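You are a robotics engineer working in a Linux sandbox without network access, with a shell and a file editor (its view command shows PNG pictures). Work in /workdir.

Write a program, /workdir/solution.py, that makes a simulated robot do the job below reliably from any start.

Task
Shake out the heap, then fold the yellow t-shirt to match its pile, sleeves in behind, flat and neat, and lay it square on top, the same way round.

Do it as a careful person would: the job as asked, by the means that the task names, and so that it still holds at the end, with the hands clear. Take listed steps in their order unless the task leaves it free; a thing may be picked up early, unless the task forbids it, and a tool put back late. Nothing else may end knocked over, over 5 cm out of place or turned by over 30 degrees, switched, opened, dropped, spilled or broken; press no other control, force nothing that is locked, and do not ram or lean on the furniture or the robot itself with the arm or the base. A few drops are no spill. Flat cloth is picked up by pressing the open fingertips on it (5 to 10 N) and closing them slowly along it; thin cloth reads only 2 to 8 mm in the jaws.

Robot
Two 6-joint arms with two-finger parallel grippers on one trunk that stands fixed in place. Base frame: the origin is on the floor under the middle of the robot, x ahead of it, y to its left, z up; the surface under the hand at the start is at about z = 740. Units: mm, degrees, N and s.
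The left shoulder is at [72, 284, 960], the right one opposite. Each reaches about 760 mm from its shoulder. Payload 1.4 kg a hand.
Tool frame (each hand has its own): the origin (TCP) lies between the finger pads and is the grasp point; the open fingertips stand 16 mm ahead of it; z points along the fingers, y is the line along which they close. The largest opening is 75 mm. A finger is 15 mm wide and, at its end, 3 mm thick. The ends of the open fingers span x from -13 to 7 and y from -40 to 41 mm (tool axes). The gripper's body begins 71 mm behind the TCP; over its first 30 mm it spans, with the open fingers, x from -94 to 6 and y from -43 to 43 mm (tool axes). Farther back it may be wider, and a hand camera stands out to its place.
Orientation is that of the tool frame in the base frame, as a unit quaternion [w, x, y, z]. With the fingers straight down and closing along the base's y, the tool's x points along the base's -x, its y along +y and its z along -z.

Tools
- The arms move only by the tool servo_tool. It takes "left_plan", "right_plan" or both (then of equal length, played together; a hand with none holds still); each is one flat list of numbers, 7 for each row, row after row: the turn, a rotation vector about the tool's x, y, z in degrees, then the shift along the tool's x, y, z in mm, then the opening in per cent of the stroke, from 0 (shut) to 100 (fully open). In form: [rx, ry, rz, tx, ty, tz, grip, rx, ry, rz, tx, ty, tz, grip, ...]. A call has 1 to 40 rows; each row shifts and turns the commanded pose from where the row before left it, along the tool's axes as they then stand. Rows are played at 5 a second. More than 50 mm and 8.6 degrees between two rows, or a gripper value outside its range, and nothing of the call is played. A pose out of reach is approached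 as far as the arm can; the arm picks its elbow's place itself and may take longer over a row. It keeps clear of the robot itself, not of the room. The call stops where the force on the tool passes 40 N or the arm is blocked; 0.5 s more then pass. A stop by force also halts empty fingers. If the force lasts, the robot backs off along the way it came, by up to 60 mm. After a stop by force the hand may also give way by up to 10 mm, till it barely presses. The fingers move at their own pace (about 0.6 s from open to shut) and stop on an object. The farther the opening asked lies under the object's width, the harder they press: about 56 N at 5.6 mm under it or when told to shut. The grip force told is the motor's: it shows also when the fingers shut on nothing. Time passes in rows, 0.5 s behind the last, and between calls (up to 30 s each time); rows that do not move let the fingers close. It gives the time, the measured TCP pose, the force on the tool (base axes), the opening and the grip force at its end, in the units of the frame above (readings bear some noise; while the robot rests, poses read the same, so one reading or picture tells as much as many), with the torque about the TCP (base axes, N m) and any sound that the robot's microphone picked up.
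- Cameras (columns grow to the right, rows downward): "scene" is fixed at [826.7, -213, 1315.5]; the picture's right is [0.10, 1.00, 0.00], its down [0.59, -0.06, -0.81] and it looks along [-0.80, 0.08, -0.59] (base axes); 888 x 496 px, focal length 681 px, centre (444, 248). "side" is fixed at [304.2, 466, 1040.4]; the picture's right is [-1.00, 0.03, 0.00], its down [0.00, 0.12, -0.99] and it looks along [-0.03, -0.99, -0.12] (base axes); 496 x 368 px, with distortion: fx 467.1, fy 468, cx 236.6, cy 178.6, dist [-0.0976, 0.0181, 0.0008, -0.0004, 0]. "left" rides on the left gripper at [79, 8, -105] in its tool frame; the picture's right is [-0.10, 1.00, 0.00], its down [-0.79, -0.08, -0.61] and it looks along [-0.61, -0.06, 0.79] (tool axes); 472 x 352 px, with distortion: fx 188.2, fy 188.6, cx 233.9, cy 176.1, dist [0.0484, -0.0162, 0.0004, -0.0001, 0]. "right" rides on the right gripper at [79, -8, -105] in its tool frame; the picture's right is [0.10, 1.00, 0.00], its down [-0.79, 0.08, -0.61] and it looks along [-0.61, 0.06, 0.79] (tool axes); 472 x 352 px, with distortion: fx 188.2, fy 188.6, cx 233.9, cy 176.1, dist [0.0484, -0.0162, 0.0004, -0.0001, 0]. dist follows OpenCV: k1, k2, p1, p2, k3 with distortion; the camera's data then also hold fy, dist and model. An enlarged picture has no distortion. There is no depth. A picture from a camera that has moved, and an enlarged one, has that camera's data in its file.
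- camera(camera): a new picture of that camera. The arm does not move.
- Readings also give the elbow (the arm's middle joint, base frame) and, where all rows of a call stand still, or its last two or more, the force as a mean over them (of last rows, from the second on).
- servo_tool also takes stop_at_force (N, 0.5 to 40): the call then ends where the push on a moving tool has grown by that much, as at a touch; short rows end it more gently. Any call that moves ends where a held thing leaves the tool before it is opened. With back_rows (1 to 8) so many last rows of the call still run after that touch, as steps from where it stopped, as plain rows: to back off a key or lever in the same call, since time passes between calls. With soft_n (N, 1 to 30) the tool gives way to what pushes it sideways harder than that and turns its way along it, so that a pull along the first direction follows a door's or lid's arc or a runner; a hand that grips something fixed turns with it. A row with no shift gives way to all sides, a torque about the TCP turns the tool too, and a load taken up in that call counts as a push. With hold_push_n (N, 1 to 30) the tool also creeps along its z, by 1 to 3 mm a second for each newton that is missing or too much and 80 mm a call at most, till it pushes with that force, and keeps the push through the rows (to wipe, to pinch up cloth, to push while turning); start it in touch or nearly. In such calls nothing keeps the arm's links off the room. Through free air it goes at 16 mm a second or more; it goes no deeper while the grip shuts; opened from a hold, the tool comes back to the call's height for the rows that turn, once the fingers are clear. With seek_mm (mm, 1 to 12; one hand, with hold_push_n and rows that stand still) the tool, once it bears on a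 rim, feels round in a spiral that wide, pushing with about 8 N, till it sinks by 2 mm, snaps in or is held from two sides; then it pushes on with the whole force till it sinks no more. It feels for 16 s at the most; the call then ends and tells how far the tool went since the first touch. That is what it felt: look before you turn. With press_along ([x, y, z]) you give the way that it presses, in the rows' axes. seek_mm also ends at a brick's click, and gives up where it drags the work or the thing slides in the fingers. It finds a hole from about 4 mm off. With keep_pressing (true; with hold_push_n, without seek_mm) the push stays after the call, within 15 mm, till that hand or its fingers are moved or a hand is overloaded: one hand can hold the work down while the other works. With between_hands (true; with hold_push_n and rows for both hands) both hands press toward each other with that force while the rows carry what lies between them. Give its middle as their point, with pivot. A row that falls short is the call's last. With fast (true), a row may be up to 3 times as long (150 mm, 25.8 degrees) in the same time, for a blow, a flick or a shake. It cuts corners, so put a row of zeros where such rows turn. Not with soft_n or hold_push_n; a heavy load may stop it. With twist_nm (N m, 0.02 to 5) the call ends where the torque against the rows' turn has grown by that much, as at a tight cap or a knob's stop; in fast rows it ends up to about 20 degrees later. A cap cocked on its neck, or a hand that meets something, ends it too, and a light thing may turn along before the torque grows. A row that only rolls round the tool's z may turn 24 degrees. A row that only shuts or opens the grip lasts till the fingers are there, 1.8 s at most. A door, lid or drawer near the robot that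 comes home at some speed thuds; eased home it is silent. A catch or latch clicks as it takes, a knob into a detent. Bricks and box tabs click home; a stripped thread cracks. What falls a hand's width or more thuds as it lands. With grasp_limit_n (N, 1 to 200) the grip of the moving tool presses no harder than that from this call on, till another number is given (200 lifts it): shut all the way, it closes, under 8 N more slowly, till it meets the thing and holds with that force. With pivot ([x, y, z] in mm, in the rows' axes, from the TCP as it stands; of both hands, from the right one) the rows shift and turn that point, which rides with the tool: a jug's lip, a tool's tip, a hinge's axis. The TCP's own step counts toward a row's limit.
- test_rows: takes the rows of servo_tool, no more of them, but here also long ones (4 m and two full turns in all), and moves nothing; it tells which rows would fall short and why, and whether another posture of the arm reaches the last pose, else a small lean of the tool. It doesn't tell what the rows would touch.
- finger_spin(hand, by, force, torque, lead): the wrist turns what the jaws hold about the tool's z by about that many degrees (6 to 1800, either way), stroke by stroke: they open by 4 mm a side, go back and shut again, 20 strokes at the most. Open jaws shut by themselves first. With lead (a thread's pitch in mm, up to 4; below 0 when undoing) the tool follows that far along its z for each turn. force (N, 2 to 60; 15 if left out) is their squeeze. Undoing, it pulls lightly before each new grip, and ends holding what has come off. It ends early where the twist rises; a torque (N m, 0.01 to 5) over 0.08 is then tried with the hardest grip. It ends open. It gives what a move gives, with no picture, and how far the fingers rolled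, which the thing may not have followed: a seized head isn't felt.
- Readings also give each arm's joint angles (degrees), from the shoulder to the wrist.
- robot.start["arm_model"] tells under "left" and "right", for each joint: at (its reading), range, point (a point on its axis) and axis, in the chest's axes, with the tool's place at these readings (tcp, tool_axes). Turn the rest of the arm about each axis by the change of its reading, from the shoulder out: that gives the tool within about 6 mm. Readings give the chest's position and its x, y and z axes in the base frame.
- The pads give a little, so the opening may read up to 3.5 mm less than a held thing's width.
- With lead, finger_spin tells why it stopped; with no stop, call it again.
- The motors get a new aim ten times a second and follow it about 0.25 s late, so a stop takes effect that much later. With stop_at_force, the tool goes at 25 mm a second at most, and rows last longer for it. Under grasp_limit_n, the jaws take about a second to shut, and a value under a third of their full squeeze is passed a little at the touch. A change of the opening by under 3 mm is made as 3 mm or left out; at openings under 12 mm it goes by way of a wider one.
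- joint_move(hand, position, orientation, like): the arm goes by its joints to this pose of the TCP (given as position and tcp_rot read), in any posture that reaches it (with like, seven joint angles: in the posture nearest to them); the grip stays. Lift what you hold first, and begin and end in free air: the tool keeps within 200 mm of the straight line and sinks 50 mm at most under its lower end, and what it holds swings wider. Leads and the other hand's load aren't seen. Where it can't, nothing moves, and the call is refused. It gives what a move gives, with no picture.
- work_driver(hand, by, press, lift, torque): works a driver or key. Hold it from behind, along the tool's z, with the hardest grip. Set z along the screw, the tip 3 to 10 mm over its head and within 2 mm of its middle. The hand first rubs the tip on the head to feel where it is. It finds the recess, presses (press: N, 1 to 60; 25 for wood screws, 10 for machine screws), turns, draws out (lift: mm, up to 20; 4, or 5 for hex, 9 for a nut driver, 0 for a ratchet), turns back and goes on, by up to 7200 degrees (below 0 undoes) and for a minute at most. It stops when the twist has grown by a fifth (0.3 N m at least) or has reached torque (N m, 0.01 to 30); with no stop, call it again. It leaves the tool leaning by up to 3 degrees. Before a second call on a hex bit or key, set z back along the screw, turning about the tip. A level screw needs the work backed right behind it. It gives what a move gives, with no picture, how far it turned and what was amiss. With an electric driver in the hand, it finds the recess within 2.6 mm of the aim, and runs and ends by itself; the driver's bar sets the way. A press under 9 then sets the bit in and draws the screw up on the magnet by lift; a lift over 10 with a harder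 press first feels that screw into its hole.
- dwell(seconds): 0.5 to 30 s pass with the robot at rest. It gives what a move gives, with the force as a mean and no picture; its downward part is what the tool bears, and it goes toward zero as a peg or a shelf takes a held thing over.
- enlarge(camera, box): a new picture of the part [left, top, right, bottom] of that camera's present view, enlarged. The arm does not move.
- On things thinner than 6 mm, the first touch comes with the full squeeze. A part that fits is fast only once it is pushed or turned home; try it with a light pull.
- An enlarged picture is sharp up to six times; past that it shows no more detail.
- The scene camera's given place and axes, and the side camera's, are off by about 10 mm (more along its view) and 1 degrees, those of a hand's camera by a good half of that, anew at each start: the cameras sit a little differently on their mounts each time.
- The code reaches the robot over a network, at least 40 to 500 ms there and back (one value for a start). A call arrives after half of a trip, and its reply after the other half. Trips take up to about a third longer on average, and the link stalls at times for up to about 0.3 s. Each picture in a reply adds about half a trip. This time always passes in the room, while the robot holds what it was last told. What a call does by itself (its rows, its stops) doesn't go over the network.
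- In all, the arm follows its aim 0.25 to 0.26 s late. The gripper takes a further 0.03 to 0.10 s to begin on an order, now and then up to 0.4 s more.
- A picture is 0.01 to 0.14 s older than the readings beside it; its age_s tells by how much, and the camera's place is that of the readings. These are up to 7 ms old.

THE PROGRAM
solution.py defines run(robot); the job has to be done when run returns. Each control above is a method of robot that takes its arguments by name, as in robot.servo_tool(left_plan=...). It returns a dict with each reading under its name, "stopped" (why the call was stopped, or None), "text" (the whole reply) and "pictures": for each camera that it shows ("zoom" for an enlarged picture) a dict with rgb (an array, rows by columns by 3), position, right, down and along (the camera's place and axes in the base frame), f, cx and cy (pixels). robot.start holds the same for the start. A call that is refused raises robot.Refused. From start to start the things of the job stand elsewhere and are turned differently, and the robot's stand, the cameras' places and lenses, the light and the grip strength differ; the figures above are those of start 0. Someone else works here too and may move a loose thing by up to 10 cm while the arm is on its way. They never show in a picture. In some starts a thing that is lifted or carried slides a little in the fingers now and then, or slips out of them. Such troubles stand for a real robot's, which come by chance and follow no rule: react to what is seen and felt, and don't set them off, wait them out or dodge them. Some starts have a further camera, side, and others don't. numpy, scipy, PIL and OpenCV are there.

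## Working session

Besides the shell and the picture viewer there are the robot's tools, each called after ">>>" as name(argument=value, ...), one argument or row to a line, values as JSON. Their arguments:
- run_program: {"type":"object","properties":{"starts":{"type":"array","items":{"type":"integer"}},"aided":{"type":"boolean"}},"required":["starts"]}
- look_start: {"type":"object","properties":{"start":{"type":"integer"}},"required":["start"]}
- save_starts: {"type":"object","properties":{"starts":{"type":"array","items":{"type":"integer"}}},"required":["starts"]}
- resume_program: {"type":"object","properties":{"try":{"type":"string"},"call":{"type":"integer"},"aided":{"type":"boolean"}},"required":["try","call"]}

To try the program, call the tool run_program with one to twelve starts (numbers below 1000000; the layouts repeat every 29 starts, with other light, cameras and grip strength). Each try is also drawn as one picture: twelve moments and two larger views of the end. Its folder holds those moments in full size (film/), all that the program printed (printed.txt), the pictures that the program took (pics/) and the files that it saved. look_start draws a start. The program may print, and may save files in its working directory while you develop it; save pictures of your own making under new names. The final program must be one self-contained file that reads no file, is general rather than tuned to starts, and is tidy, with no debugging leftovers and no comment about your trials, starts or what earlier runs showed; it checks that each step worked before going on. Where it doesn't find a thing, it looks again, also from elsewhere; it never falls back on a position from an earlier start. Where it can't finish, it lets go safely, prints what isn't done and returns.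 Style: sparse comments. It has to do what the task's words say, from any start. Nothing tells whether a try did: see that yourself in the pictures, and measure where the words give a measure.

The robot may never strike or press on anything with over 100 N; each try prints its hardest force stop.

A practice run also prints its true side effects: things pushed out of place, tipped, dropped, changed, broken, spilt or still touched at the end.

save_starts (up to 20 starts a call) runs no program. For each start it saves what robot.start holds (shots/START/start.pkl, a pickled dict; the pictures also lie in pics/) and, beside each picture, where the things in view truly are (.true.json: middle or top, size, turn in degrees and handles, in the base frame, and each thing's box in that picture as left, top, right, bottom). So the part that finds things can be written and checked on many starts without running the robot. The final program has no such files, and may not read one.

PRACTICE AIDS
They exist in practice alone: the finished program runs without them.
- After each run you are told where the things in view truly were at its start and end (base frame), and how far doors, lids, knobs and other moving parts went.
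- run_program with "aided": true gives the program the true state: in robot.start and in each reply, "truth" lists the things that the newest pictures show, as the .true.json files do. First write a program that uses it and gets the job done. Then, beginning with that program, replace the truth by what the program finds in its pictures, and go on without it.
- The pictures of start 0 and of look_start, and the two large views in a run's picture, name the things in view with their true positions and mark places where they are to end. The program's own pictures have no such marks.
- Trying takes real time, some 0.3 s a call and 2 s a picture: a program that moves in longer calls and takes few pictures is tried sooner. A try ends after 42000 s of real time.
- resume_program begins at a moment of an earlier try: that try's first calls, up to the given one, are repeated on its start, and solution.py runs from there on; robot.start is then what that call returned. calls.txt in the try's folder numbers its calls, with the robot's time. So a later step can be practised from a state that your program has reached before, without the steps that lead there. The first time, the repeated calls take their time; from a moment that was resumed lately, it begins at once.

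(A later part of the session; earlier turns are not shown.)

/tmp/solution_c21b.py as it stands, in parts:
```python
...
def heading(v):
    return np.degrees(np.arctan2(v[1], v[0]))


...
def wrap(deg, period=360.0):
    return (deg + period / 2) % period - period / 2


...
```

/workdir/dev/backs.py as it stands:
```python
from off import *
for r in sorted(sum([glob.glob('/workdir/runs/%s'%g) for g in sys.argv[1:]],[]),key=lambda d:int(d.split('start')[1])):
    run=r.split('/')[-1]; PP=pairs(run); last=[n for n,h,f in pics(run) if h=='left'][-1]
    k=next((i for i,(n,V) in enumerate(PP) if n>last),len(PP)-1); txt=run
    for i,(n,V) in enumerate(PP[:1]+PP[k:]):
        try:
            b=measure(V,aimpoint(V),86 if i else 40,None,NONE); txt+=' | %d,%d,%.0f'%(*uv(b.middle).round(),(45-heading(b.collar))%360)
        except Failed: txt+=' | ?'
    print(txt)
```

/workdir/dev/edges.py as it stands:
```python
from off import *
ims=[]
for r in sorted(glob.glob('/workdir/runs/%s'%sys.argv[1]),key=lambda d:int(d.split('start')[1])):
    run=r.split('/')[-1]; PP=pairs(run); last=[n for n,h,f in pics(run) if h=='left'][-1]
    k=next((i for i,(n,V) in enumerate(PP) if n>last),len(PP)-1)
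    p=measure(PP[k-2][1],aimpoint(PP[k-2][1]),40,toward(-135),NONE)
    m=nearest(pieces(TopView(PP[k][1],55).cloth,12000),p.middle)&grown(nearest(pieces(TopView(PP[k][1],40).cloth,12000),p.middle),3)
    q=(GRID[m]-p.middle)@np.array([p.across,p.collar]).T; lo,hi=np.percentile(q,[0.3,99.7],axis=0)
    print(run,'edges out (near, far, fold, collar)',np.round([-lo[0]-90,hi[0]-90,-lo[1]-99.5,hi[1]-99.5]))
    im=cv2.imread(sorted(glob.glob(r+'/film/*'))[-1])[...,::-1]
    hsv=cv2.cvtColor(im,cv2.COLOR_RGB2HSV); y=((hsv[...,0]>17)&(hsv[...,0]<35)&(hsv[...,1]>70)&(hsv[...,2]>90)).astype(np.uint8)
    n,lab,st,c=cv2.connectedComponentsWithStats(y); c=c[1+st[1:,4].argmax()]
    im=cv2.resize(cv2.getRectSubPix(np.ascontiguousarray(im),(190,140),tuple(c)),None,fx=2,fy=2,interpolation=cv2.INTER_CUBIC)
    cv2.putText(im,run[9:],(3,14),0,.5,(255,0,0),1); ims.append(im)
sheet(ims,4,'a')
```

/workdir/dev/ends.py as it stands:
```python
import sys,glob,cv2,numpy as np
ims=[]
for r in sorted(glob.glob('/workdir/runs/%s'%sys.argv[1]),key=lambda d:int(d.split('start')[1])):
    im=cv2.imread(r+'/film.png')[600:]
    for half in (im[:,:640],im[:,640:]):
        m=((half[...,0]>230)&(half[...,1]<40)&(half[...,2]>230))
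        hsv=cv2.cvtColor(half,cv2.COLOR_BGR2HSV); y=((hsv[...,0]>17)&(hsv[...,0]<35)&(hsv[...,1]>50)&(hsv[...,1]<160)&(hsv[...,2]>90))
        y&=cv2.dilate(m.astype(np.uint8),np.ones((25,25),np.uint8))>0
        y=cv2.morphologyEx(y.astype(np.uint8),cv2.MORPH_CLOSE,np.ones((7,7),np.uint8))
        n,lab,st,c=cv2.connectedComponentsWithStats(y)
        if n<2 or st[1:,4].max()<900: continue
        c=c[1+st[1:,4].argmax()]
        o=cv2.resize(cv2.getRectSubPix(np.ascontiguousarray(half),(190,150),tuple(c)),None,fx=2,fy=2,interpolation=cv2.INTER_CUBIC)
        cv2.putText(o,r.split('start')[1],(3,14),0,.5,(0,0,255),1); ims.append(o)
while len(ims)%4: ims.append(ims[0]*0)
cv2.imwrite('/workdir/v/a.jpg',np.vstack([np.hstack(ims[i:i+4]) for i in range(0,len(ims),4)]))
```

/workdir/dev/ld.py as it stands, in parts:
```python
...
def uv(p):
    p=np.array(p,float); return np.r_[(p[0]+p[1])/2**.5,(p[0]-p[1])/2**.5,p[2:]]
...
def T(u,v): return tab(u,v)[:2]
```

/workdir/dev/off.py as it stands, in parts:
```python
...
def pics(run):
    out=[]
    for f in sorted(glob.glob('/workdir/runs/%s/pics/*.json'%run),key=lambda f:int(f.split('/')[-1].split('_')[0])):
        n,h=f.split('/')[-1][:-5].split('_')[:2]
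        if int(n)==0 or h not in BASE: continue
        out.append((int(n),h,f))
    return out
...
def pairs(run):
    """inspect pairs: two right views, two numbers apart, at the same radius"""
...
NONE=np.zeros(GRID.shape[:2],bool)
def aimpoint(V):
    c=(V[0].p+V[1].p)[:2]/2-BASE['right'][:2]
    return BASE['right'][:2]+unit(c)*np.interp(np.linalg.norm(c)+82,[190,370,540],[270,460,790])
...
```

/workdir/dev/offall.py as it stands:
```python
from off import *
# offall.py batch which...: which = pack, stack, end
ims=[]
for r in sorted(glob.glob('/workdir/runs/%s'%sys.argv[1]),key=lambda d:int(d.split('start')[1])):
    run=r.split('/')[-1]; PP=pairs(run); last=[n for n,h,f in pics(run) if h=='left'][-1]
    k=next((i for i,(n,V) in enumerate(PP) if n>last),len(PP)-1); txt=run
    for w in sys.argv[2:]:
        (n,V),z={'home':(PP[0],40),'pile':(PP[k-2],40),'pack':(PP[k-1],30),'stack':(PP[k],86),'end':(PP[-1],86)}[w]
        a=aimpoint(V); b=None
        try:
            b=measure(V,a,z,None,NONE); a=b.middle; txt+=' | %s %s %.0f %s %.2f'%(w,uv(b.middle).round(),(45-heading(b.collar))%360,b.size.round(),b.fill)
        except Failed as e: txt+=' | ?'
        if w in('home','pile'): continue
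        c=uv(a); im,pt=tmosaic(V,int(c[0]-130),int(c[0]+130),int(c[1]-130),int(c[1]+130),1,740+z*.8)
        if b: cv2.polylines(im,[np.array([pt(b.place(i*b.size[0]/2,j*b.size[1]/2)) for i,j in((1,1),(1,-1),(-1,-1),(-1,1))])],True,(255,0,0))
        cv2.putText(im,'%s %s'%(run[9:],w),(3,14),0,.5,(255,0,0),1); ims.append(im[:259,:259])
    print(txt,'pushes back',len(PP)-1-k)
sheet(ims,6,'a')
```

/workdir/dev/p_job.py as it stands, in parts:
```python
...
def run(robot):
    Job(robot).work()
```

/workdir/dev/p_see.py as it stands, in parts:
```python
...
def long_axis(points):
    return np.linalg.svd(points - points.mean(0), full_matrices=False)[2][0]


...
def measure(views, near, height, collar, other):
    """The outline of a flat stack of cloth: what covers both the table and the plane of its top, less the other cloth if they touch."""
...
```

```bash
cd /workdir/dev; cat > t117.py <<'E'
import numpy as np
np.set_printoptions(precision=0,suppress=True)
D={160:((734,-114),(835,-160),(746,-96),-95,(728,-100)),162:((702,-14),(744,-89),(709,-18),-157,(708,-8)),163:((674,-45),(721,-131),(673,-41),-141,(672,-33)),177:((738,-28),(781,-117),(737,-34),-153,(734,-32)),178:((766,-75),(861,-91),(770,-75),-105,(761,-75)),182:((721,-3),(804,-62),(722,-11),-126,(719,-3)),184:((693,-128),(762,-190),(698,-135),-129,(696,-126)),185:((732,-29),(793,-105),(740,-27),-135,(738,-23)),186:((670,-37),(725,-122),(677,-33),-133,(676,-29)),195:((690,-213),(745,-294),(701,-217),-132,(699,-209)),196:((709,-68),(807,-113),(716,-60),-104,(709,-56))}
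for k,(m,n,p,y,lo) in D.items():
    t=np.radians(y+90); c=np.array([np.cos(t),np.sin(t)]); M=np.array([[-c[1],c[0]],c]); L=lambda q:M@(np.array(q)-p)
    print(k,'mid',L(m),'neck',L(n),'lower shirt',L(lo))
E
python3 t117.py; python3 backs.py '117_*'; grep -c joint_move ../runs/117_*/calls.txt | tr '\n' ' '; tail -125 ../runs/117_start190/calls.txt | awk '{printf "%s %s %s; ",$1,$2,substr($4,1,3)}'; python3 off.py 117_start160 6 86; cp ../v/a.jpg ../v/c.jpg;  python3 off.py 117_start196 6 86; cp ../v/a.jpg ../v/d.jpg; python3 off.py 117_start190 16 40
```

```text
160 mid [-19. -10.] neck [-56.  94.] lower shirt [ -6. -18.]
162 mid [-5. -6.] neck [ 4. 79.] lower shirt [  3. -10.]
163 mid [-2.  4.] neck [-19. 100.] lower shirt [ 4. -7.]
177 mid [ 4. -5.] neck [ 2. 94.] lower shirt [-2. -3.]
178 mid [-1. -4.] neck [ 8. 92.] lower shirt [-2. -9.]
182 mid [ 6. -6.] neck [ 7. 96.] lower shirt [ 5. -7.]
184 mid [ 2. -8.] neck [-2. 84.] lower shirt [ 6. -7.]
185 mid [-7. -4.] neck [-18.  93.] lower shirt [ 1. -4.]
186 mid [-8. -2.] neck [-32.  96.] lower shirt [ 2. -3.]
195 mid [ -4. -11.] neck [-28.  84.] lower shirt [ 5. -7.]
196 mid [-9. -5.] neck [-29. 101.] lower shirt [ 2. -8.]
117_start160 | 433,578,55 | 290,466,157 | 393,510,91 | 402,529,98 | 427,570,70 | 433,576,66
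117_start162 | 464,532,117 | 290,449,165 | 348,430,153 | 460,495,101 | ?
117_start163 | 444,507,101 | 293,461,161 | 329,449,151 | 442,509,100
117_start177 | 510,549,87 | 296,502,167 | 352,484,153 | 419,521,104 | 422,529,98 | 500,552,103
117_start178 | 469,582,56 | 305,471,160 | 443,523,92 | 463,571,49 | 472,582,57
117_start182 | 504,524,78 | 300,506,166 | 356,486,139 | 499,509,84
117_start184 | 392,589,80 | 297,510,163 | 392,558,98 | 395,577,79
117_start185 | 502,549,97 | 273,459,184 | 336,454,156 | 399,518,122 | 506,544,95
117_start186 | 450,489,90 | 271,460,183 | 341,445,159 | 391,487,114 | 450,488,90
117_start190 | 403,682,67 | 39,507,190 | 376,665,66 | 311,504,72 | 446,569,146 | 496,570,160 | ? | ? | ? | ? | ? | ? | ? | ?
117_start195 | 334,653,91 | 311,534,172 | 261,533,170 | 329,590,117 | 331,616,103 | 335,638,90
117_start196 | 462,519,56 | 275,446,170 | 339,521,116 | 345,558,94 | 460,521,61
../runs/117_start160/calls.txt:0 ../runs/117_start162/calls.txt:0 ../runs/117_start163/calls.txt:0 ../runs/117_start177/calls.txt:0 ../runs/117_start178/calls.txt:0 ../runs/117_start182/calls.txt:0 ../runs/117_start184/calls.txt:0 ../runs/117_start185/calls.txt:0 ../runs/117_start186/calls.txt:0 ../runs/117_start190/calls.txt:0 ../runs/117_start195/calls.txt:0 ../runs/117_start196/calls.txt:0 202 286.8 ser; 203 287.0 cam; 204 288.5 ser; 205 288.7 cam; 206 291.2 ser; 207 291.4 cam; 208 293.2 ser; 209 294.8 ser; 210 295.7 ser; 211 298.8 ser; 212 300.6 ser; 213 301.7 ser; 214 303.6 ser; 215 303.8 cam; 216 305.2 ser; 217 305.5 cam; 218 306.9 ser; 219 307.1 cam; 220 311.5 ser; 221 311.8 cam; 222 312.1 cam; 223 313.9 ser; 224 315.5 ser; 225 316.4 ser; 226 321.5 ser; 227 323.2 ser; 228 325.6 ser; 229 326.5 ser; 230 329.0 ser; 231 329.2 cam; 232 330.5 ser; 233 330.7 cam; 234 332.1 ser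; 235 332.3 cam; 236 333.9 ser; 237 334.1 cam; 238 335.5 ser; 239 335.8 cam; 240 337.9 ser; 241 338.1 cam; 242 339.5 ser; 243 339.7 cam; 244 342.6 ser; 245 344.1 ser; 246 347.3 ser; 247 348.3 ser; 248 350.3 ser; 249 352.1 ser; 250 352.4 cam; 251 353.8 ser; 252 354.0 cam; 253 357.1 ser; 254 358.4 ser; 255 361.8 ser; 256 365.6 ser; 257 369.3 ser; 258 372.9 ser; 259 374.4 ser; 260 377.1 ser; 261 377.4 cam; 262 378.8 ser; 263 379.0 cam; 264 382.0 ser; 265 383.3 ser; 266 386.0 ser; 267 388.4 ser; 268 390.8 ser; 269 393.1 ser; 270 394.7 ser; 271 397.2 ser; 272 397.4 cam; 273 398.9 ser; 274 399.1 cam; 275 402.1 ser; 276 403.4 ser; 277 405.6 ser; 278 407.2 ser; 279 408.7 ser; 280 410.3 ser; 281 411.8 ser; 282 414.5 ser; 283 414.7 cam; 284 416.2 ser; 285 416.4 cam; 286 418.1 ser; 287 418.3 cam; 288 419.9 ser; 289 420.1 cam; 290 422.1 ser; 291 422.3 cam; 292 423.7 ser; 293 423.9 cam; 294 425.7 ser; 295 425.9 cam; 296 427.4 ser; 297 427.6 cam; 298 429.8 ser; 299 430.9 ser; 300 432.8 ser; 301 434.0 ser; 302 437.1 ser; 303 438.8 ser; 304 441.5 ser; 305 442.4 ser; 306 444.3 ser; 307 446.1 ser; 308 446.3 cam; 309 447.7 ser; 310 447.9 cam; 311 449.7 ser; 312 449.9 cam; 313 451.4 ser; 314 451.6 cam; 315 453.2 ser; 316 453.4 cam; 317 454.8 ser; 318 455.0 cam; 319 456.8 ser; 320 457.0 cam; 321 458.5 ser; 322 458.7 cam; 323 460.3 ser; 324 461.4 ser; 325 463.1 ser; 326 464.5 ser; 56 [433.5 577.9] theta 55 [166.  195.9] 0.95
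671 [ 41.7 463.2] theta 180 [159.8 165.5] 0.91
684 [289.7 466. ] theta 157 [182.8 184. ] 0.92
696 [393.4 509.7] theta 91 [170.1 189.4] 0.90
707 [402. 529.] theta 98 [173.4 191.2] 0.90
718 [427.3 569.8] theta 70 [175.9 191.4] 0.89
730 [432.5 575.9] theta 66 [178.3 193. ] 0.88
53 [461.8 518.6] theta 56 [167.1 197.9] 0.95
349 [266.8 447.9] theta 164 [144.1 153.9] 0.97
353 [ 21.9 442.3] theta 180 [150.6 165.5] 0.93
367 [275.1 446.4] theta 170 [175.4 186.4] 0.95
378 [339.  520.8] theta 116 [164.7 189.7] 0.94
390 [344.9 558.2] theta 94 [164.5 196.1] 0.92
402 [460.2 521.3] theta 61 [165.9 200.1] 0.91
53 [403.2 681.6] theta 67 [161.9 192. ] 0.94
53 [403.2 681.6] theta 67 [161.9 192. ] 0.94
270 [ 46.3 517.5] theta 193 [177.5 178.3] 0.93
274 [401.4 682.6] theta 67 [162.3 191.6] 0.94
284 [331.4 514.7] theta 70 [162.1 191.9] 0.95
296 [476.1 580.1] theta 146 [163.2 180.6] 0.96
308 [527.9 585.5] theta 159 [171.5 188.7] 0.95
320 the print on the pile is not to be seen
324 the print on the pile is not to be seen
328 the print on the pile is not to be seen
332 the print on the pile is not to be seen
346 the print on the pile is not to be seen
350 the print on the pile is not to be seen
355 the print on the pile is not to be seen
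359 the print on the pile is not to be seen
```

View /workdir/v/a.jpg

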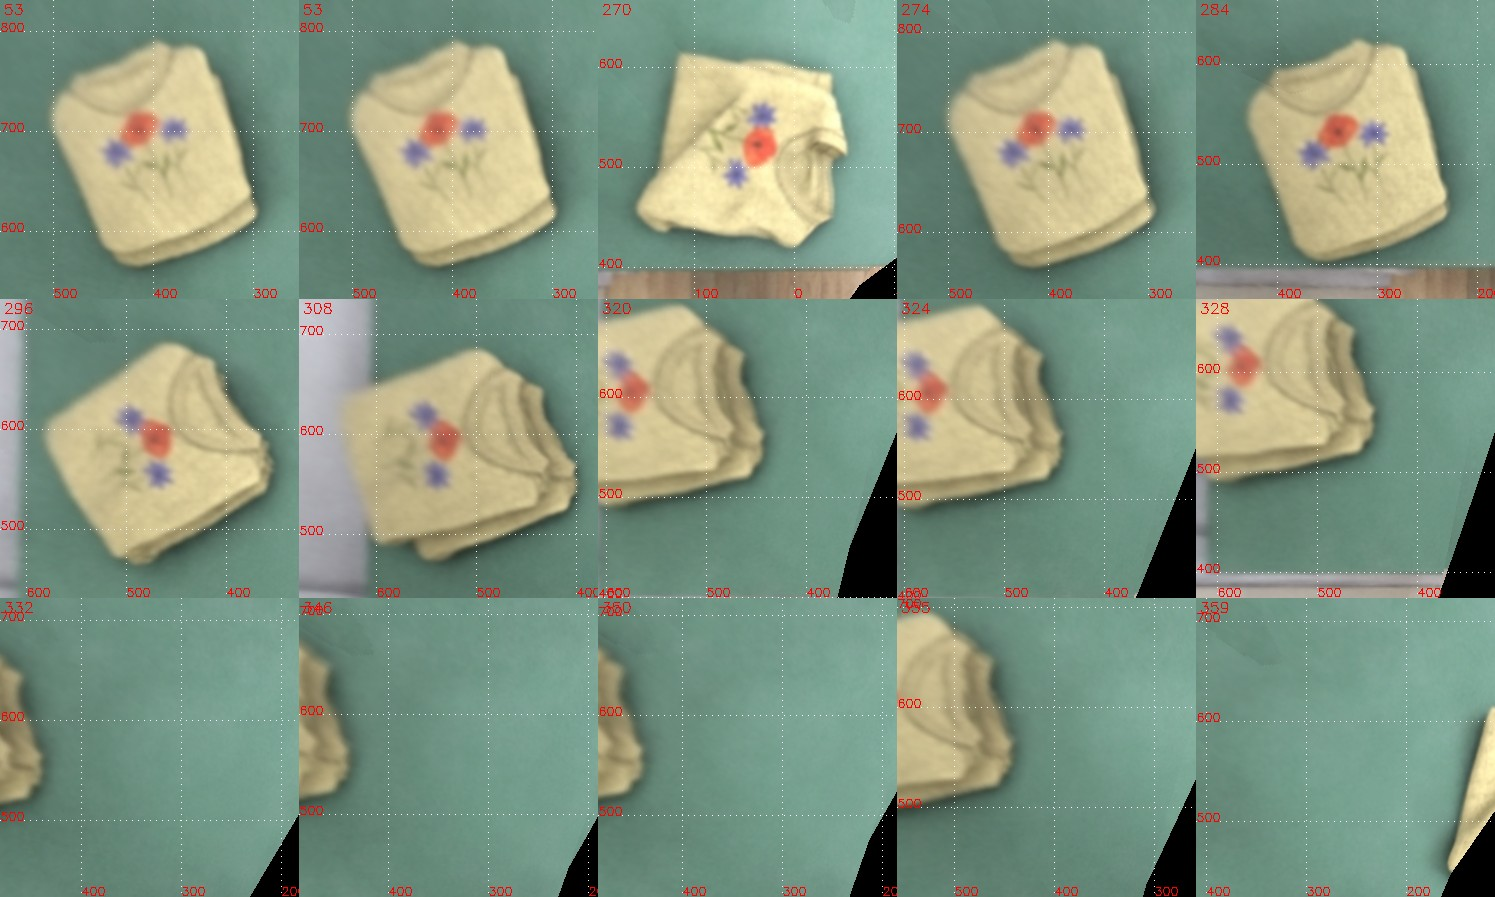

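View /workdir/runs/117_start190/film.png

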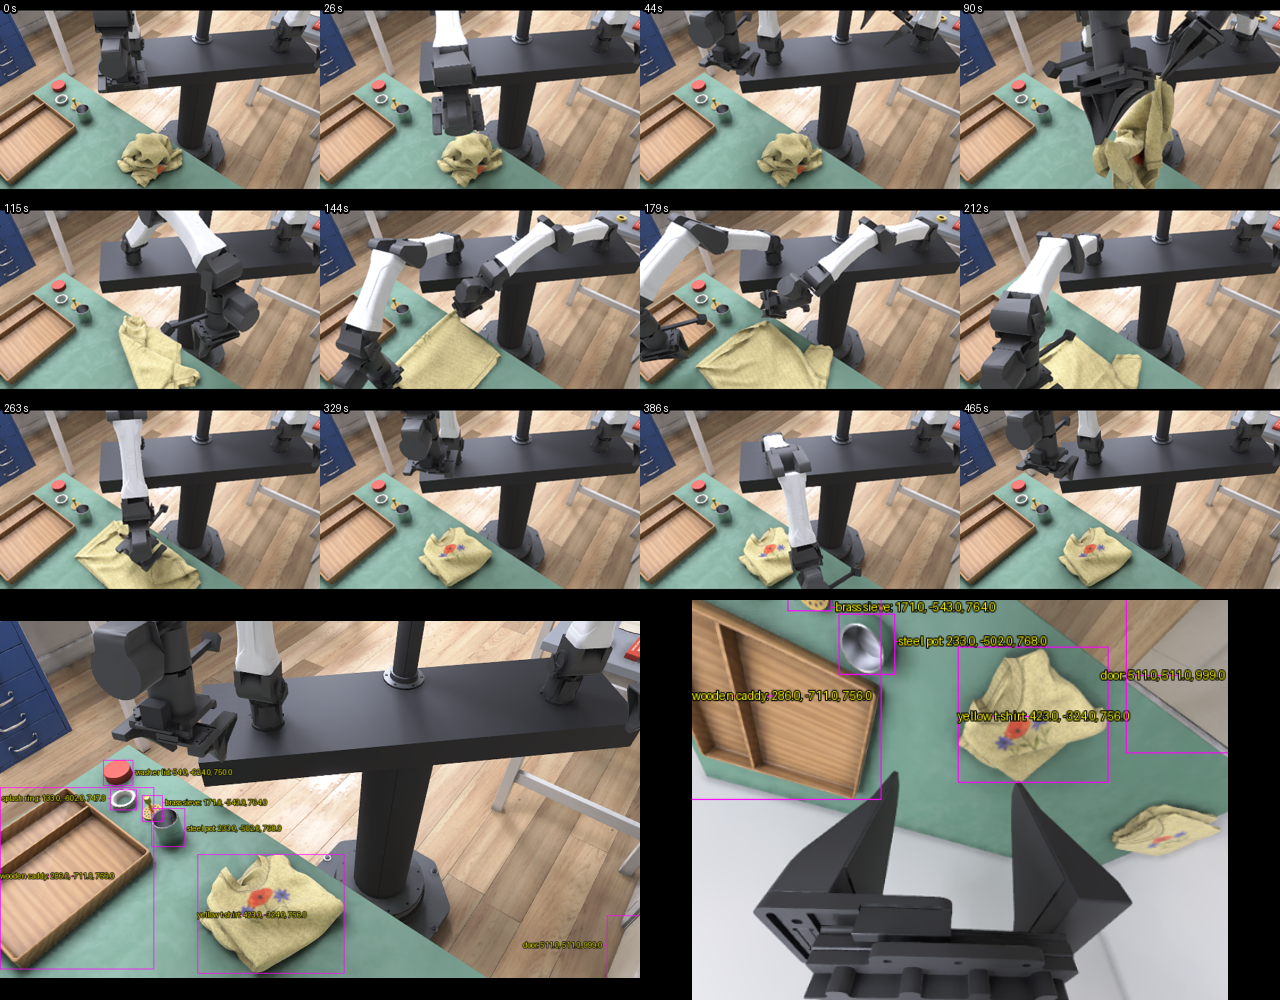

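View /workdir/v/c.jpg

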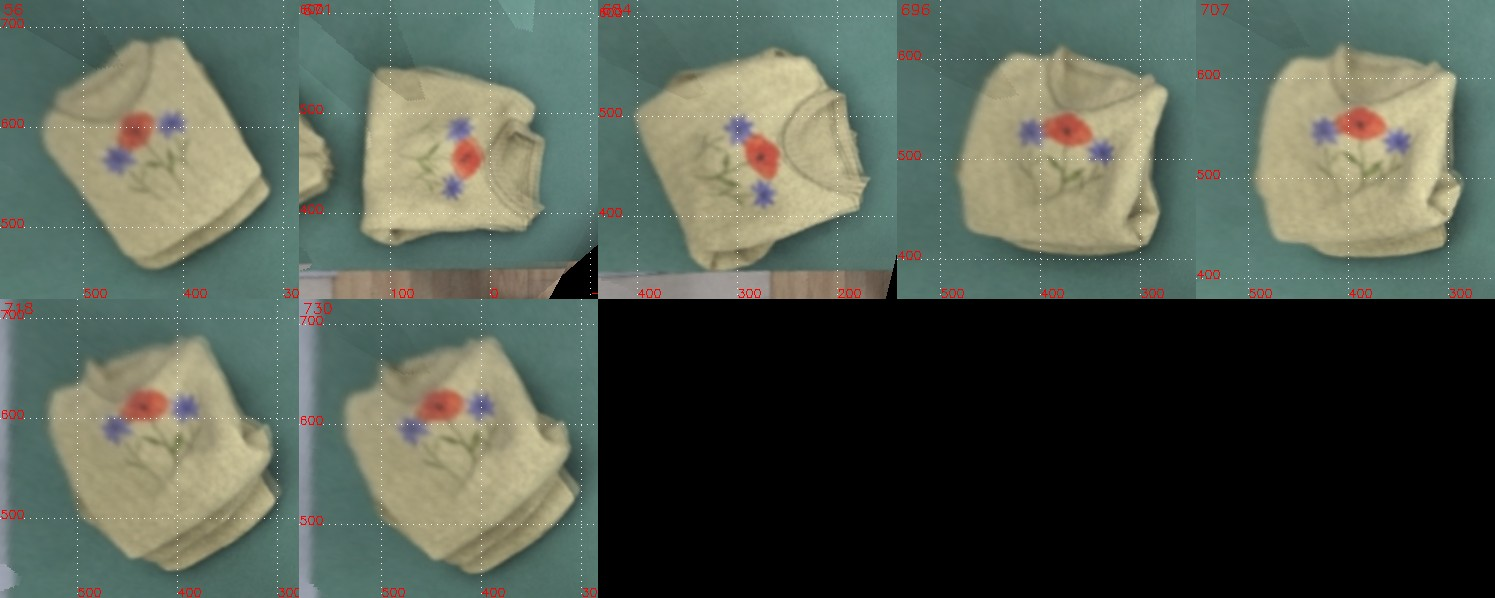

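View /workdir/v/d.jpg

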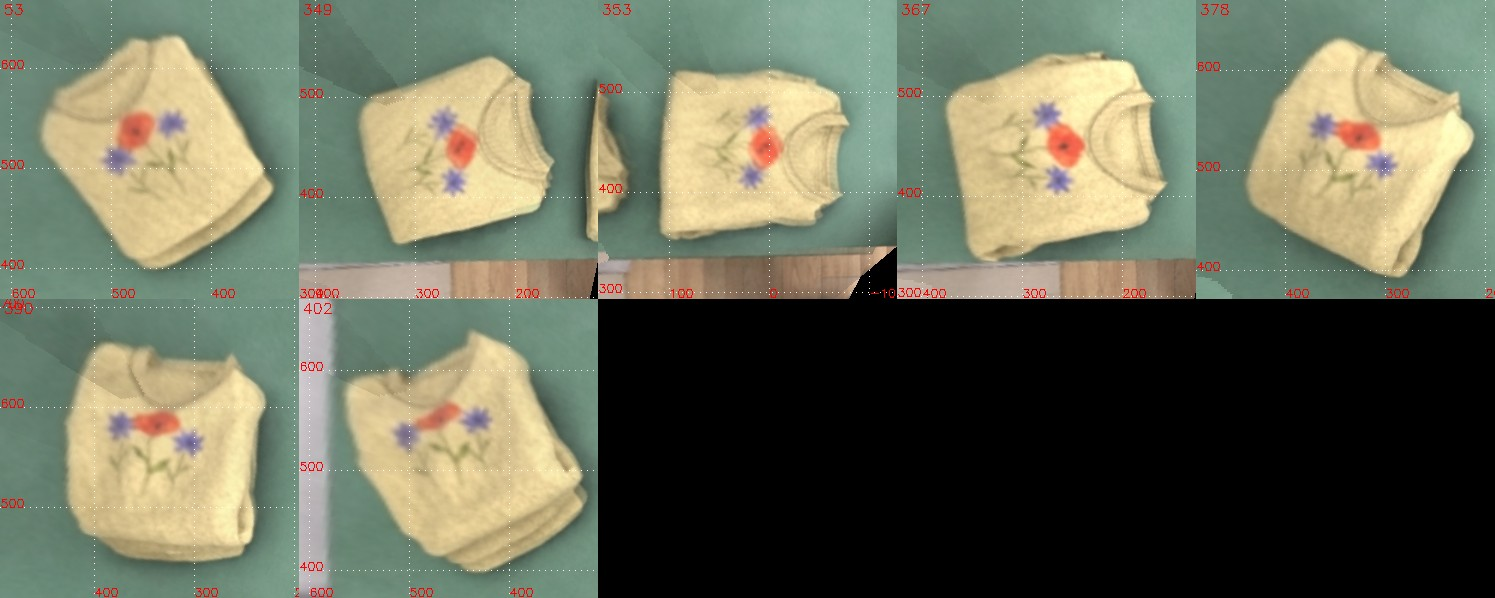

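```bash
cd /workdir/dev; python3 edges.py '117_start1[678]*' ; python3 edges.py '117_start19[56]'; python3 ends.py '117_*'; cp ../v/a.jpg ../v/b.jpg; python3 offall.py '117_*' home pile pack stack end
```

```text
117_start160 edges out (near, far, fold, collar) [26. -1.  3.  6.]
117_start162 edges out (near, far, fold, collar) [ 4.  0. -7. -1.]
117_start163 edges out (near, far, fold, collar) [  4.   7. -10.   6.]
117_start177 edges out (near, far, fold, collar) [-0. 21. -6.  2.]
117_start178 edges out (near, far, fold, collar) [ 9. 13. -8. -1.]
117_start182 edges out (near, far, fold, collar) [-1. 11. -2.  4.]
117_start184 edges out (near, far, fold, collar) [ 2. 12. -2.  1.]
117_start185 edges out (near, far, fold, collar) [13. -7.  1.  4.]
117_start186 edges out (near, far, fold, collar) [14. -3. -4.  6.]
117_start195 edges out (near, far, fold, collar) [4. 2. 1. 0.]
117_start196 edges out (near, far, fold, collar) [15. -5.  6. 12.]
117_start160 | home [433. 578.] 55 [166. 196.] 0.95 | pile [306. 480.] 149 [166. 184.] 0.96 | pack [ 55. 472.] 181 [189. 195.] 0.91 | stack [290. 466.] 157 [183. 184.] 0.92 | end [433. 576.] 66 [178. 193.] 0.88 pushes back 4
117_start162 | home [464. 532.] 117 [160. 187.] 0.95 | pile [296. 450.] 163 [165. 180.] 0.97 | pack [ 50. 455.] 178 [169. 176.] 0.97 | stack [290. 449.] 165 [169. 173.] 0.95 | ? pushes back 3
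117_start163 | home [444. 507.] 101 [165. 192.] 0.95 | pile [301. 459.] 165 [167. 184.] 0.96 | pack [ 62. 472.] 177 [186. 187.] 0.92 | stack [293. 461.] 161 [173. 178.] 0.95 | end [442. 509.] 100 [171. 187.] 0.94 pushes back 2
117_start177 | home [510. 549.] 87 [163. 195.] 0.94 | pile [302. 495.] 172 [166. 184.] 0.96 | pack [ 55. 480.] 183 [182. 187.] 0.93 | stack [296. 502.] 167 [185. 172.] 0.94 | end [500. 552.] 103 [188. 182.] 0.91 pushes back 4
117_start178 | home [469. 582.] 56 [163. 193.] 0.94 | pile [310. 468.] 163 [166. 180.] 0.96 | pack [ 60. 465.] 178 [190. 181.] 0.92 | stack [305. 471.] 160 [183. 172.] 0.97 | end [472. 582.] 57 [179. 184.] 0.93 pushes back 3
117_start182 | home [504. 524.] 78 [161. 192.] 0.94 | pile [306. 503.] 169 [165. 179.] 0.97 | pack [ 55. 469.] 189 [179. 190.] 0.94 | stack [300. 506.] 166 [176. 178.] 0.94 | end [499. 509.] 84 [174. 191.] 0.93 pushes back 2
117_start184 | home [392. 589.] 80 [165. 194.] 0.94 | pile [300. 506.] 164 [167. 182.] 0.96 | pack [ 51. 520.] 170 [180. 183.] 0.97 | stack [297. 510.] 163 [178. 180.] 0.95 | end [395. 577.] 79 [181. 187.] 0.91 pushes back 2
117_start185 | home [502. 549.] 97 [167. 196.] 0.94 | pile [277. 471.] 183 [170. 183.] 0.96 | pack [ 41. 468.] 184 [185. 190.] 0.90 | stack [273. 459.] 184 [179. 180.] 0.93 | end [506. 544.] 95 [180. 199.] 0.89 pushes back 3
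117_start186 | home [450. 489.] 90 [163. 195.] 0.94 | pile [279. 471.] 177 [168. 182.] 0.96 | pack [ 38. 457.] 184 [192. 186.] 0.91 | stack [271. 460.] 183 [182. 175.] 0.93 | end [450. 488.] 90 [171. 192.] 0.92 pushes back 3
117_start190 | home [403. 682.] 67 [162. 192.] 0.94 | ? | pack [411. 684.] 72 [168. 200.] 0.94 | stack [ 39. 507.] 190 [153. 156.] 0.93 | ? pushes back 12
117_start195 | home [334. 653.] 91 [162. 191.] 0.94 | pile [314. 537.] 172 [165. 180.] 0.96 | pack [ 65. 523.] 183 [179. 182.] 0.94 | stack [311. 534.] 172 [169. 178.] 0.94 | end [335. 638.] 90 [164. 187.] 0.92 pushes back 4
117_start196 | home [462. 519.] 56 [167. 198.] 0.95 | pile [285. 455.] 162 [167. 184.] 0.97 | pack [ 37. 453.] 180 [180. 198.] 0.92 | stack [275. 446.] 170 [175. 186.] 0.95 | end [460. 521.] 61 [166. 200.] 0.91 pushes back 3
```

View /workdir/v/a.jpg

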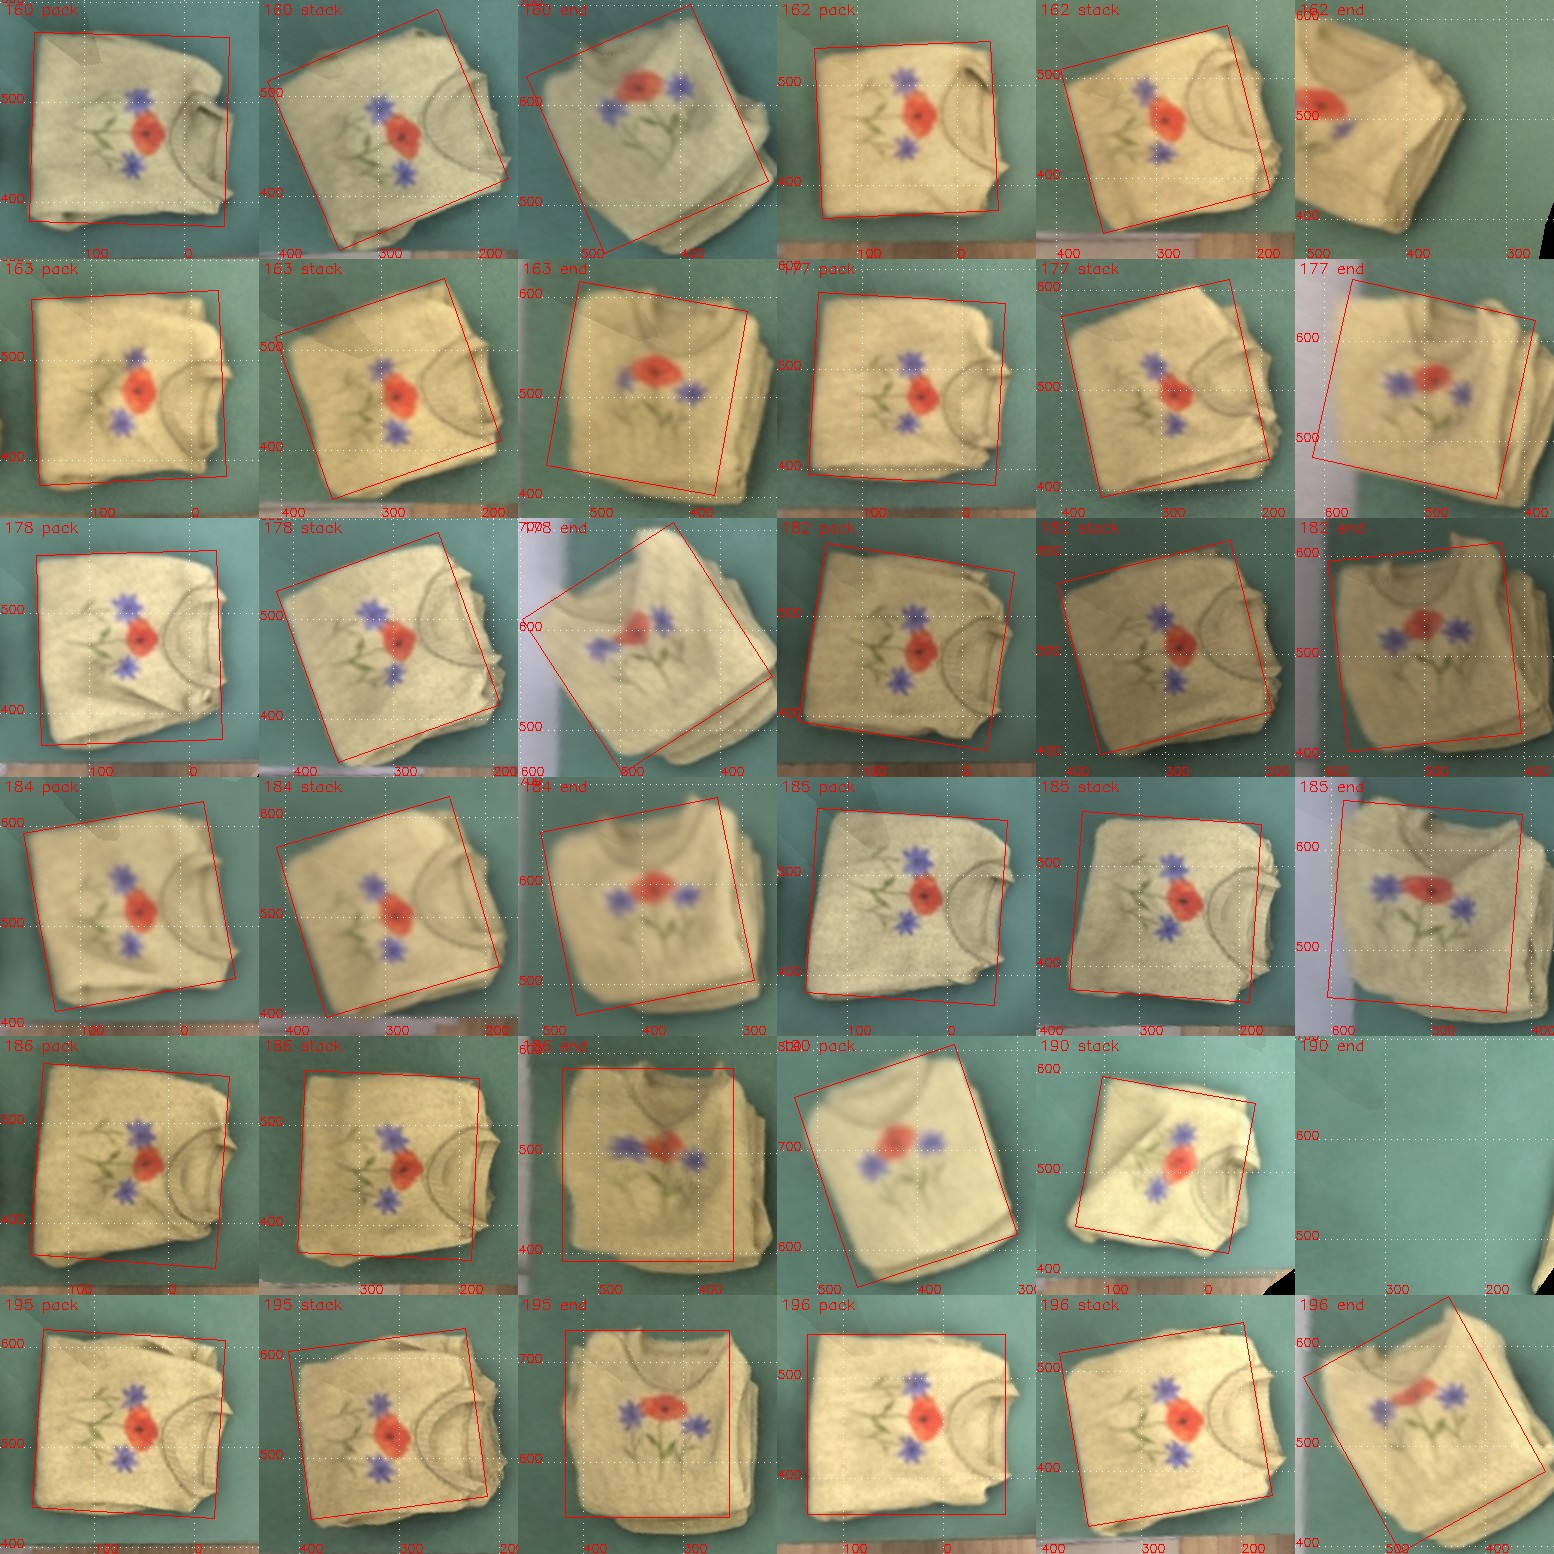

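View /workdir/v/b.jpg

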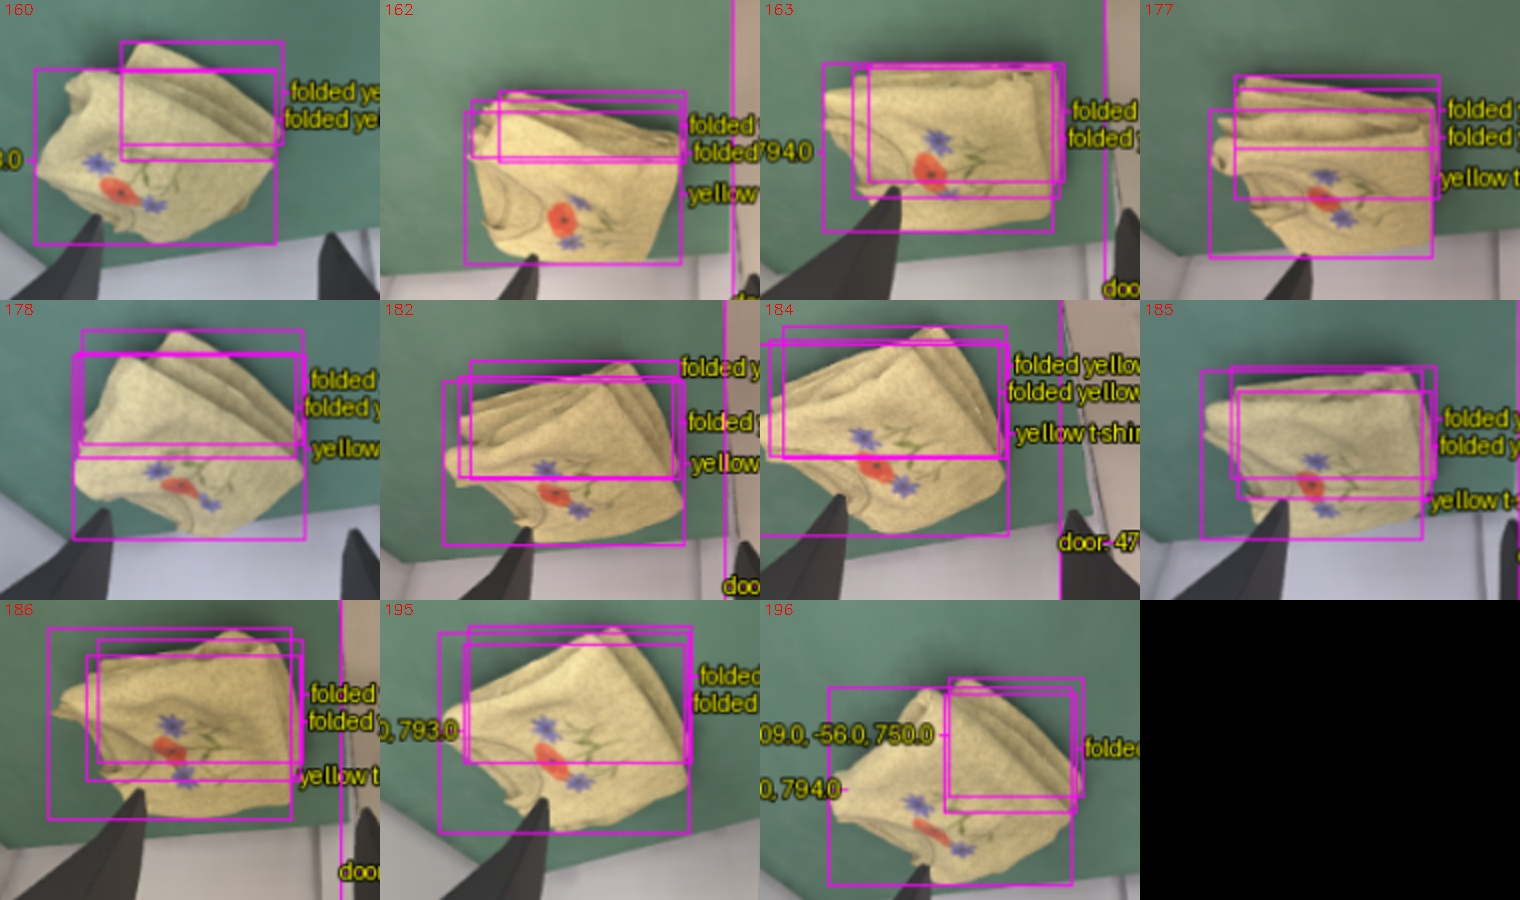

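```bash
cd /workdir/dev; cat > reg.py <<'E'
from off import *
from multiprocessing import Pool
import io,contextlib
TR={}
for b in ('099','116','117'):
    g={}
    with contextlib.redirect_stdout(io.StringIO()): exec(open('t%s.py'%b).read(),g)
    for k,(m,n,p,y,lo) in g['D'].items():
        t=np.radians(y+90); c=np.array([np.cos(t),np.sin(t)]); M=np.array([[-c[1],c[0]],c]); TR['%s_start%d'%(b,k)]=np.r_[M@(np.array(m)-p),M@(np.array(n)-p)]
np.set_printoptions(precision=2,suppress=True)
th=lambda b:(45-heading(b.collar))%360
def one(run):
    PP=pairs(run); last=[n for n,h,f in pics(run) if h=='left'][-1]
    k=next(i for i,(n,V) in enumerate(PP) if n>last); txt=run[9:]
    for n,V in PP[1:k]:
        if n>PP[k][0]-110 and uv(aimpoint(V))[0]>200:
            try: pile=measure(V,aimpoint(V),40,None,NONE); txt+=' | %d,%d,%.0f'%(*uv(pile.middle),th(pile))
            except Failed: txt+=' | ?'
    pack=measure(PP[k-1][1],aimpoint(PP[k-1][1]),22,T(-1,0),NONE)
    tilt=np.clip(wrap(heading(long_axis(pack.blue))-heading(pack.across),180),-22,99); tilt=-20 if tilt>20 else tilt
    return txt,np.r_[1,(pack.middle-pile.middle)@pile.across,uv(pile.middle)[1]-500,tilt,th(pack)-180,TR[run]]
R=Pool(2).map(one,list(TR))
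for t,x in R: print(t,'  L0 %.0f tilt %.0f pack %.0f mid %.0f neck %.0f'%(x[1],x[3],x[4],x[5],x[7]))
X=np.array([x for t,x in R])
for name,y in (('mid',X[:,5]),('neck',X[:,7]),('along',X[:,6])):
    for cols in ([0,1,2],[0,1,2,3,4]):
        A=X[:,cols]; c=np.linalg.lstsq(A,y,rcond=None)[0]; s=(y-A@c).std(); print(name,c,'se',s*np.sqrt(np.diag(np.linalg.inv(A.T@A))),'sd %.1f -> %.1f'%(y.std(),s))
E
time python3 reg.py
```

```text
151 | 422,654,108 | 315,496,103 | 423,600,164 | 493,600,177 | 280,542,181   L0 -31 tilt -9 pack 8 mid 5 neck 7
152 | 480,631,116 | 356,461,115 | 423,542,166 | 452,547,170 | 316,460,167   L0 -46 tilt -10 pack -3 mid 11 neck 4
153 | 503,524,78 | 343,463,78 | 469,534,147 | 525,540,167 | 553,552,172 | 568,562,175 | 306,516,173   L0 -65 tilt -16 pack 9 mid 20 neck 23
154 | 478,644,119 | 350,478,123 | 406,585,169 | 430,595,172 | 451,604,174 | 487,611,184 | 311,517,186   L0 -8 tilt -7 pack 5 mid 6 neck 13
156 | 511,558,98 | 321,435,96 | 437,556,169 | 286,431,166   L0 -11 tilt -4 pack -8 mid -9 neck -18
157 | 451,489,90 | 345,449,90 | 460,527,153 | 507,533,163 | 557,533,174 | 298,438,175   L0 -27 tilt 4 pack -3 mid -3 neck -10
158 | 443,618,101 | 350,458,95 | 453,540,160 | 473,541,165 | 312,449,162   L0 -72 tilt -3 pack -5 mid -0 neck -14
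159 | 341,505,99 | 427,567,149 | 467,568,159 | 489,571,166 | 310,452,160 | 311,452,162   L0 -81 tilt 0 pack 2 mid -3 neck -11
164 | 395,683,80 | 321,521,90 | 436,611,159 | 467,618,170 | 484,622,173 | 285,578,179   L0 -43 tilt -20 pack 8 mid 1 neck -20
165 | 444,500,84 | 354,463,85 | 471,535,149 | 520,538,165 | 537,546,166 | 554,552,165 | 314,470,166   L0 -57 tilt -5 pack 0 mid 3 neck 13
166 | 424,676,106 | 321,513,104 | 414,616,165 | 457,630,180 | 474,638,183 | 280,593,190   L0 -36 tilt -4 pack 18 mid 0 neck -1
179 | 456,587,90 | 351,551,86 | 464,622,151 | 512,628,166 | 526,635,169 | 320,592,171   L0 -58 tilt -20 pack 4 mid 11 neck -19
167 | 471,520,58 | 338,447,52 | 530,495,139 | 587,455,169 | 316,454,167   L0 -38 tilt -7 pack -4 mid -15 neck -45
168 | 502,533,90 | 353,458,90 | 463,535,153 | 495,540,165 | 518,545,166 | 538,554,167 | 313,467,166   L0 -61 tilt -3 pack 0 mid 4 neck -2
169 | 440,549,99 | 363,487,102 | 448,562,159 | 466,566,165 | 489,573,166 | 325,472,168   L0 -43 tilt -1 pack -5 mid 6 neck 4
170 | 474,615,55 | 351,470,51 | 517,489,138 | 560,485,147 | 583,487,154 | 307,460,157   L0 -82 tilt -4 pack -9 mid -0 neck -10
171 | 467,611,81 | 349,508,81 | 477,585,153 | 517,588,163 | 535,597,168 | 312,517,171   L0 -41 tilt -11 pack 0 mid 2 neck -2
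172 | 440,564,71 | 329,495,71 | 484,571,152 | 539,572,164 | 566,582,167 | 299,549,169   L0 -74 tilt -11 pack 5 mid -3 neck -11
173 | 483,505,96 | 352,462,92 | 465,541,157 | 509,547,167 | 545,554,166 | 310,463,162   L0 -76 tilt -22 pack 0 mid 2 neck -23
174 | 467,644,92 | 338,444,90 | 466,546,160 | 537,546,178 | 299,454,178   L0 3 tilt -3 pack 2 mid -9 neck -18
175 | 484,607,95 | 340,466,93 | 445,550,158 | 480,555,169 | 499,560,173 | 304,501,174   L0 -56 tilt 1 pack 6 mid -7 neck -16
176 | 454,623,93 | 327,511,90 | 456,596,153 | 524,593,169 | 296,518,159   L0 -99 tilt -9 pack 5 mid 7 neck -1
193 | 397,683,81 | 340,520,90 | 445,594,155 | 490,602,171 | 308,549,171   L0 -56 tilt -1 pack 4 mid 1 neck -6
208 | 455,586,90 | 344,552,87 | 454,625,153 | 500,633,169 | 517,640,172 | 304,577,173   L0 -56 tilt -10 pack 6 mid 9 neck 12
160 | 433,577,55 | 340,458,52 | 511,493,137 | 578,485,156 | 305,479,149   L0 -134 tilt -4 pack 1 mid -19 neck -56
162 | 463,530,117 | 335,460,117 | 406,575,169 | 296,449,163   L0 -62 tilt -1 pack -2 mid -5 neck 4
163 | 445,508,100 | 342,453,101 | 445,557,165 | 301,459,165   L0 -50 tilt -13 pack -1 mid -2 neck -19
177 | 511,548,86 | 343,474,90 | 454,550,151 | 520,546,169 | 535,554,171 | 558,565,170 | 301,495,172   L0 -47 tilt 0 pack 4 mid 4 neck 2
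178 | 467,583,57 | 346,466,54 | 513,502,139 | 573,498,160 | 310,468,163   L0 -75 tilt -3 pack -2 mid -1 neck 8
182 | 503,523,78 | 342,463,76 | 471,528,147 | 529,534,169 | 543,541,171 | 557,548,172 | 570,554,173 | 306,503,169   L0 -81 tilt -5 pack 8 mid 6 neck 7
184 | 427,589,90 | 339,522,90 | 452,600,153 | 486,605,166 | 300,506,164   L0 -54 tilt -4 pack -10 mid 2 neck -2
185 | 504,551,97 | 317,438,96 | 429,560,170 | 491,572,178 | 276,470,183   L0 11 tilt -6 pack 3 mid -7 neck -18
186 | 453,490,90 | 324,449,90 | 309,500,107 | 397,611,173 | 433,628,171 | 482,629,179 | 278,471,177   L0 -24 tilt -10 pack 4 mid -8 neck -32
195 | 425,677,108 | 352,516,102 | 441,596,160 | 460,599,166 | 477,604,171 | 313,536,172   L0 -47 tilt -5 pack 3 mid -4 neck -28
196 | 462,518,55 | 321,455,52 | 346,553,92 | 427,601,135 | 447,622,148 | 502,622,163 | 528,630,166 | 285,455,162   L0 -76 tilt -5 pack 0 mid -9 neck -29
mid [ 0.01 -0.    0.07] se [2.5  0.04 0.03] sd 7.7 -> 6.9
mid [-1.84 -0.    0.06 -0.32 -0.09] se [2.9  0.04 0.04 0.21 0.28] sd 7.7 -> 6.7
neck [-4.96  0.07  0.08] se [5.85 0.1  0.06] sd 16.8 -> 16.3
neck [-2.34  0.06  0.09  0.47  0.17] se [6.92 0.1  0.09 0.5  0.67] sd 16.8 -> 16.0
along [-6.73  0.01  0.02] se [2.49 0.04 0.03] sd 7.0 -> 6.9
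along [-11.49   0.01  -0.05  -0.57   0.39] se [2.6  0.04 0.03 0.19 0.25] sd 7.0 -> 6.0
real	0m33.245s
user	0m46.524s
sys	0m4.178s
```

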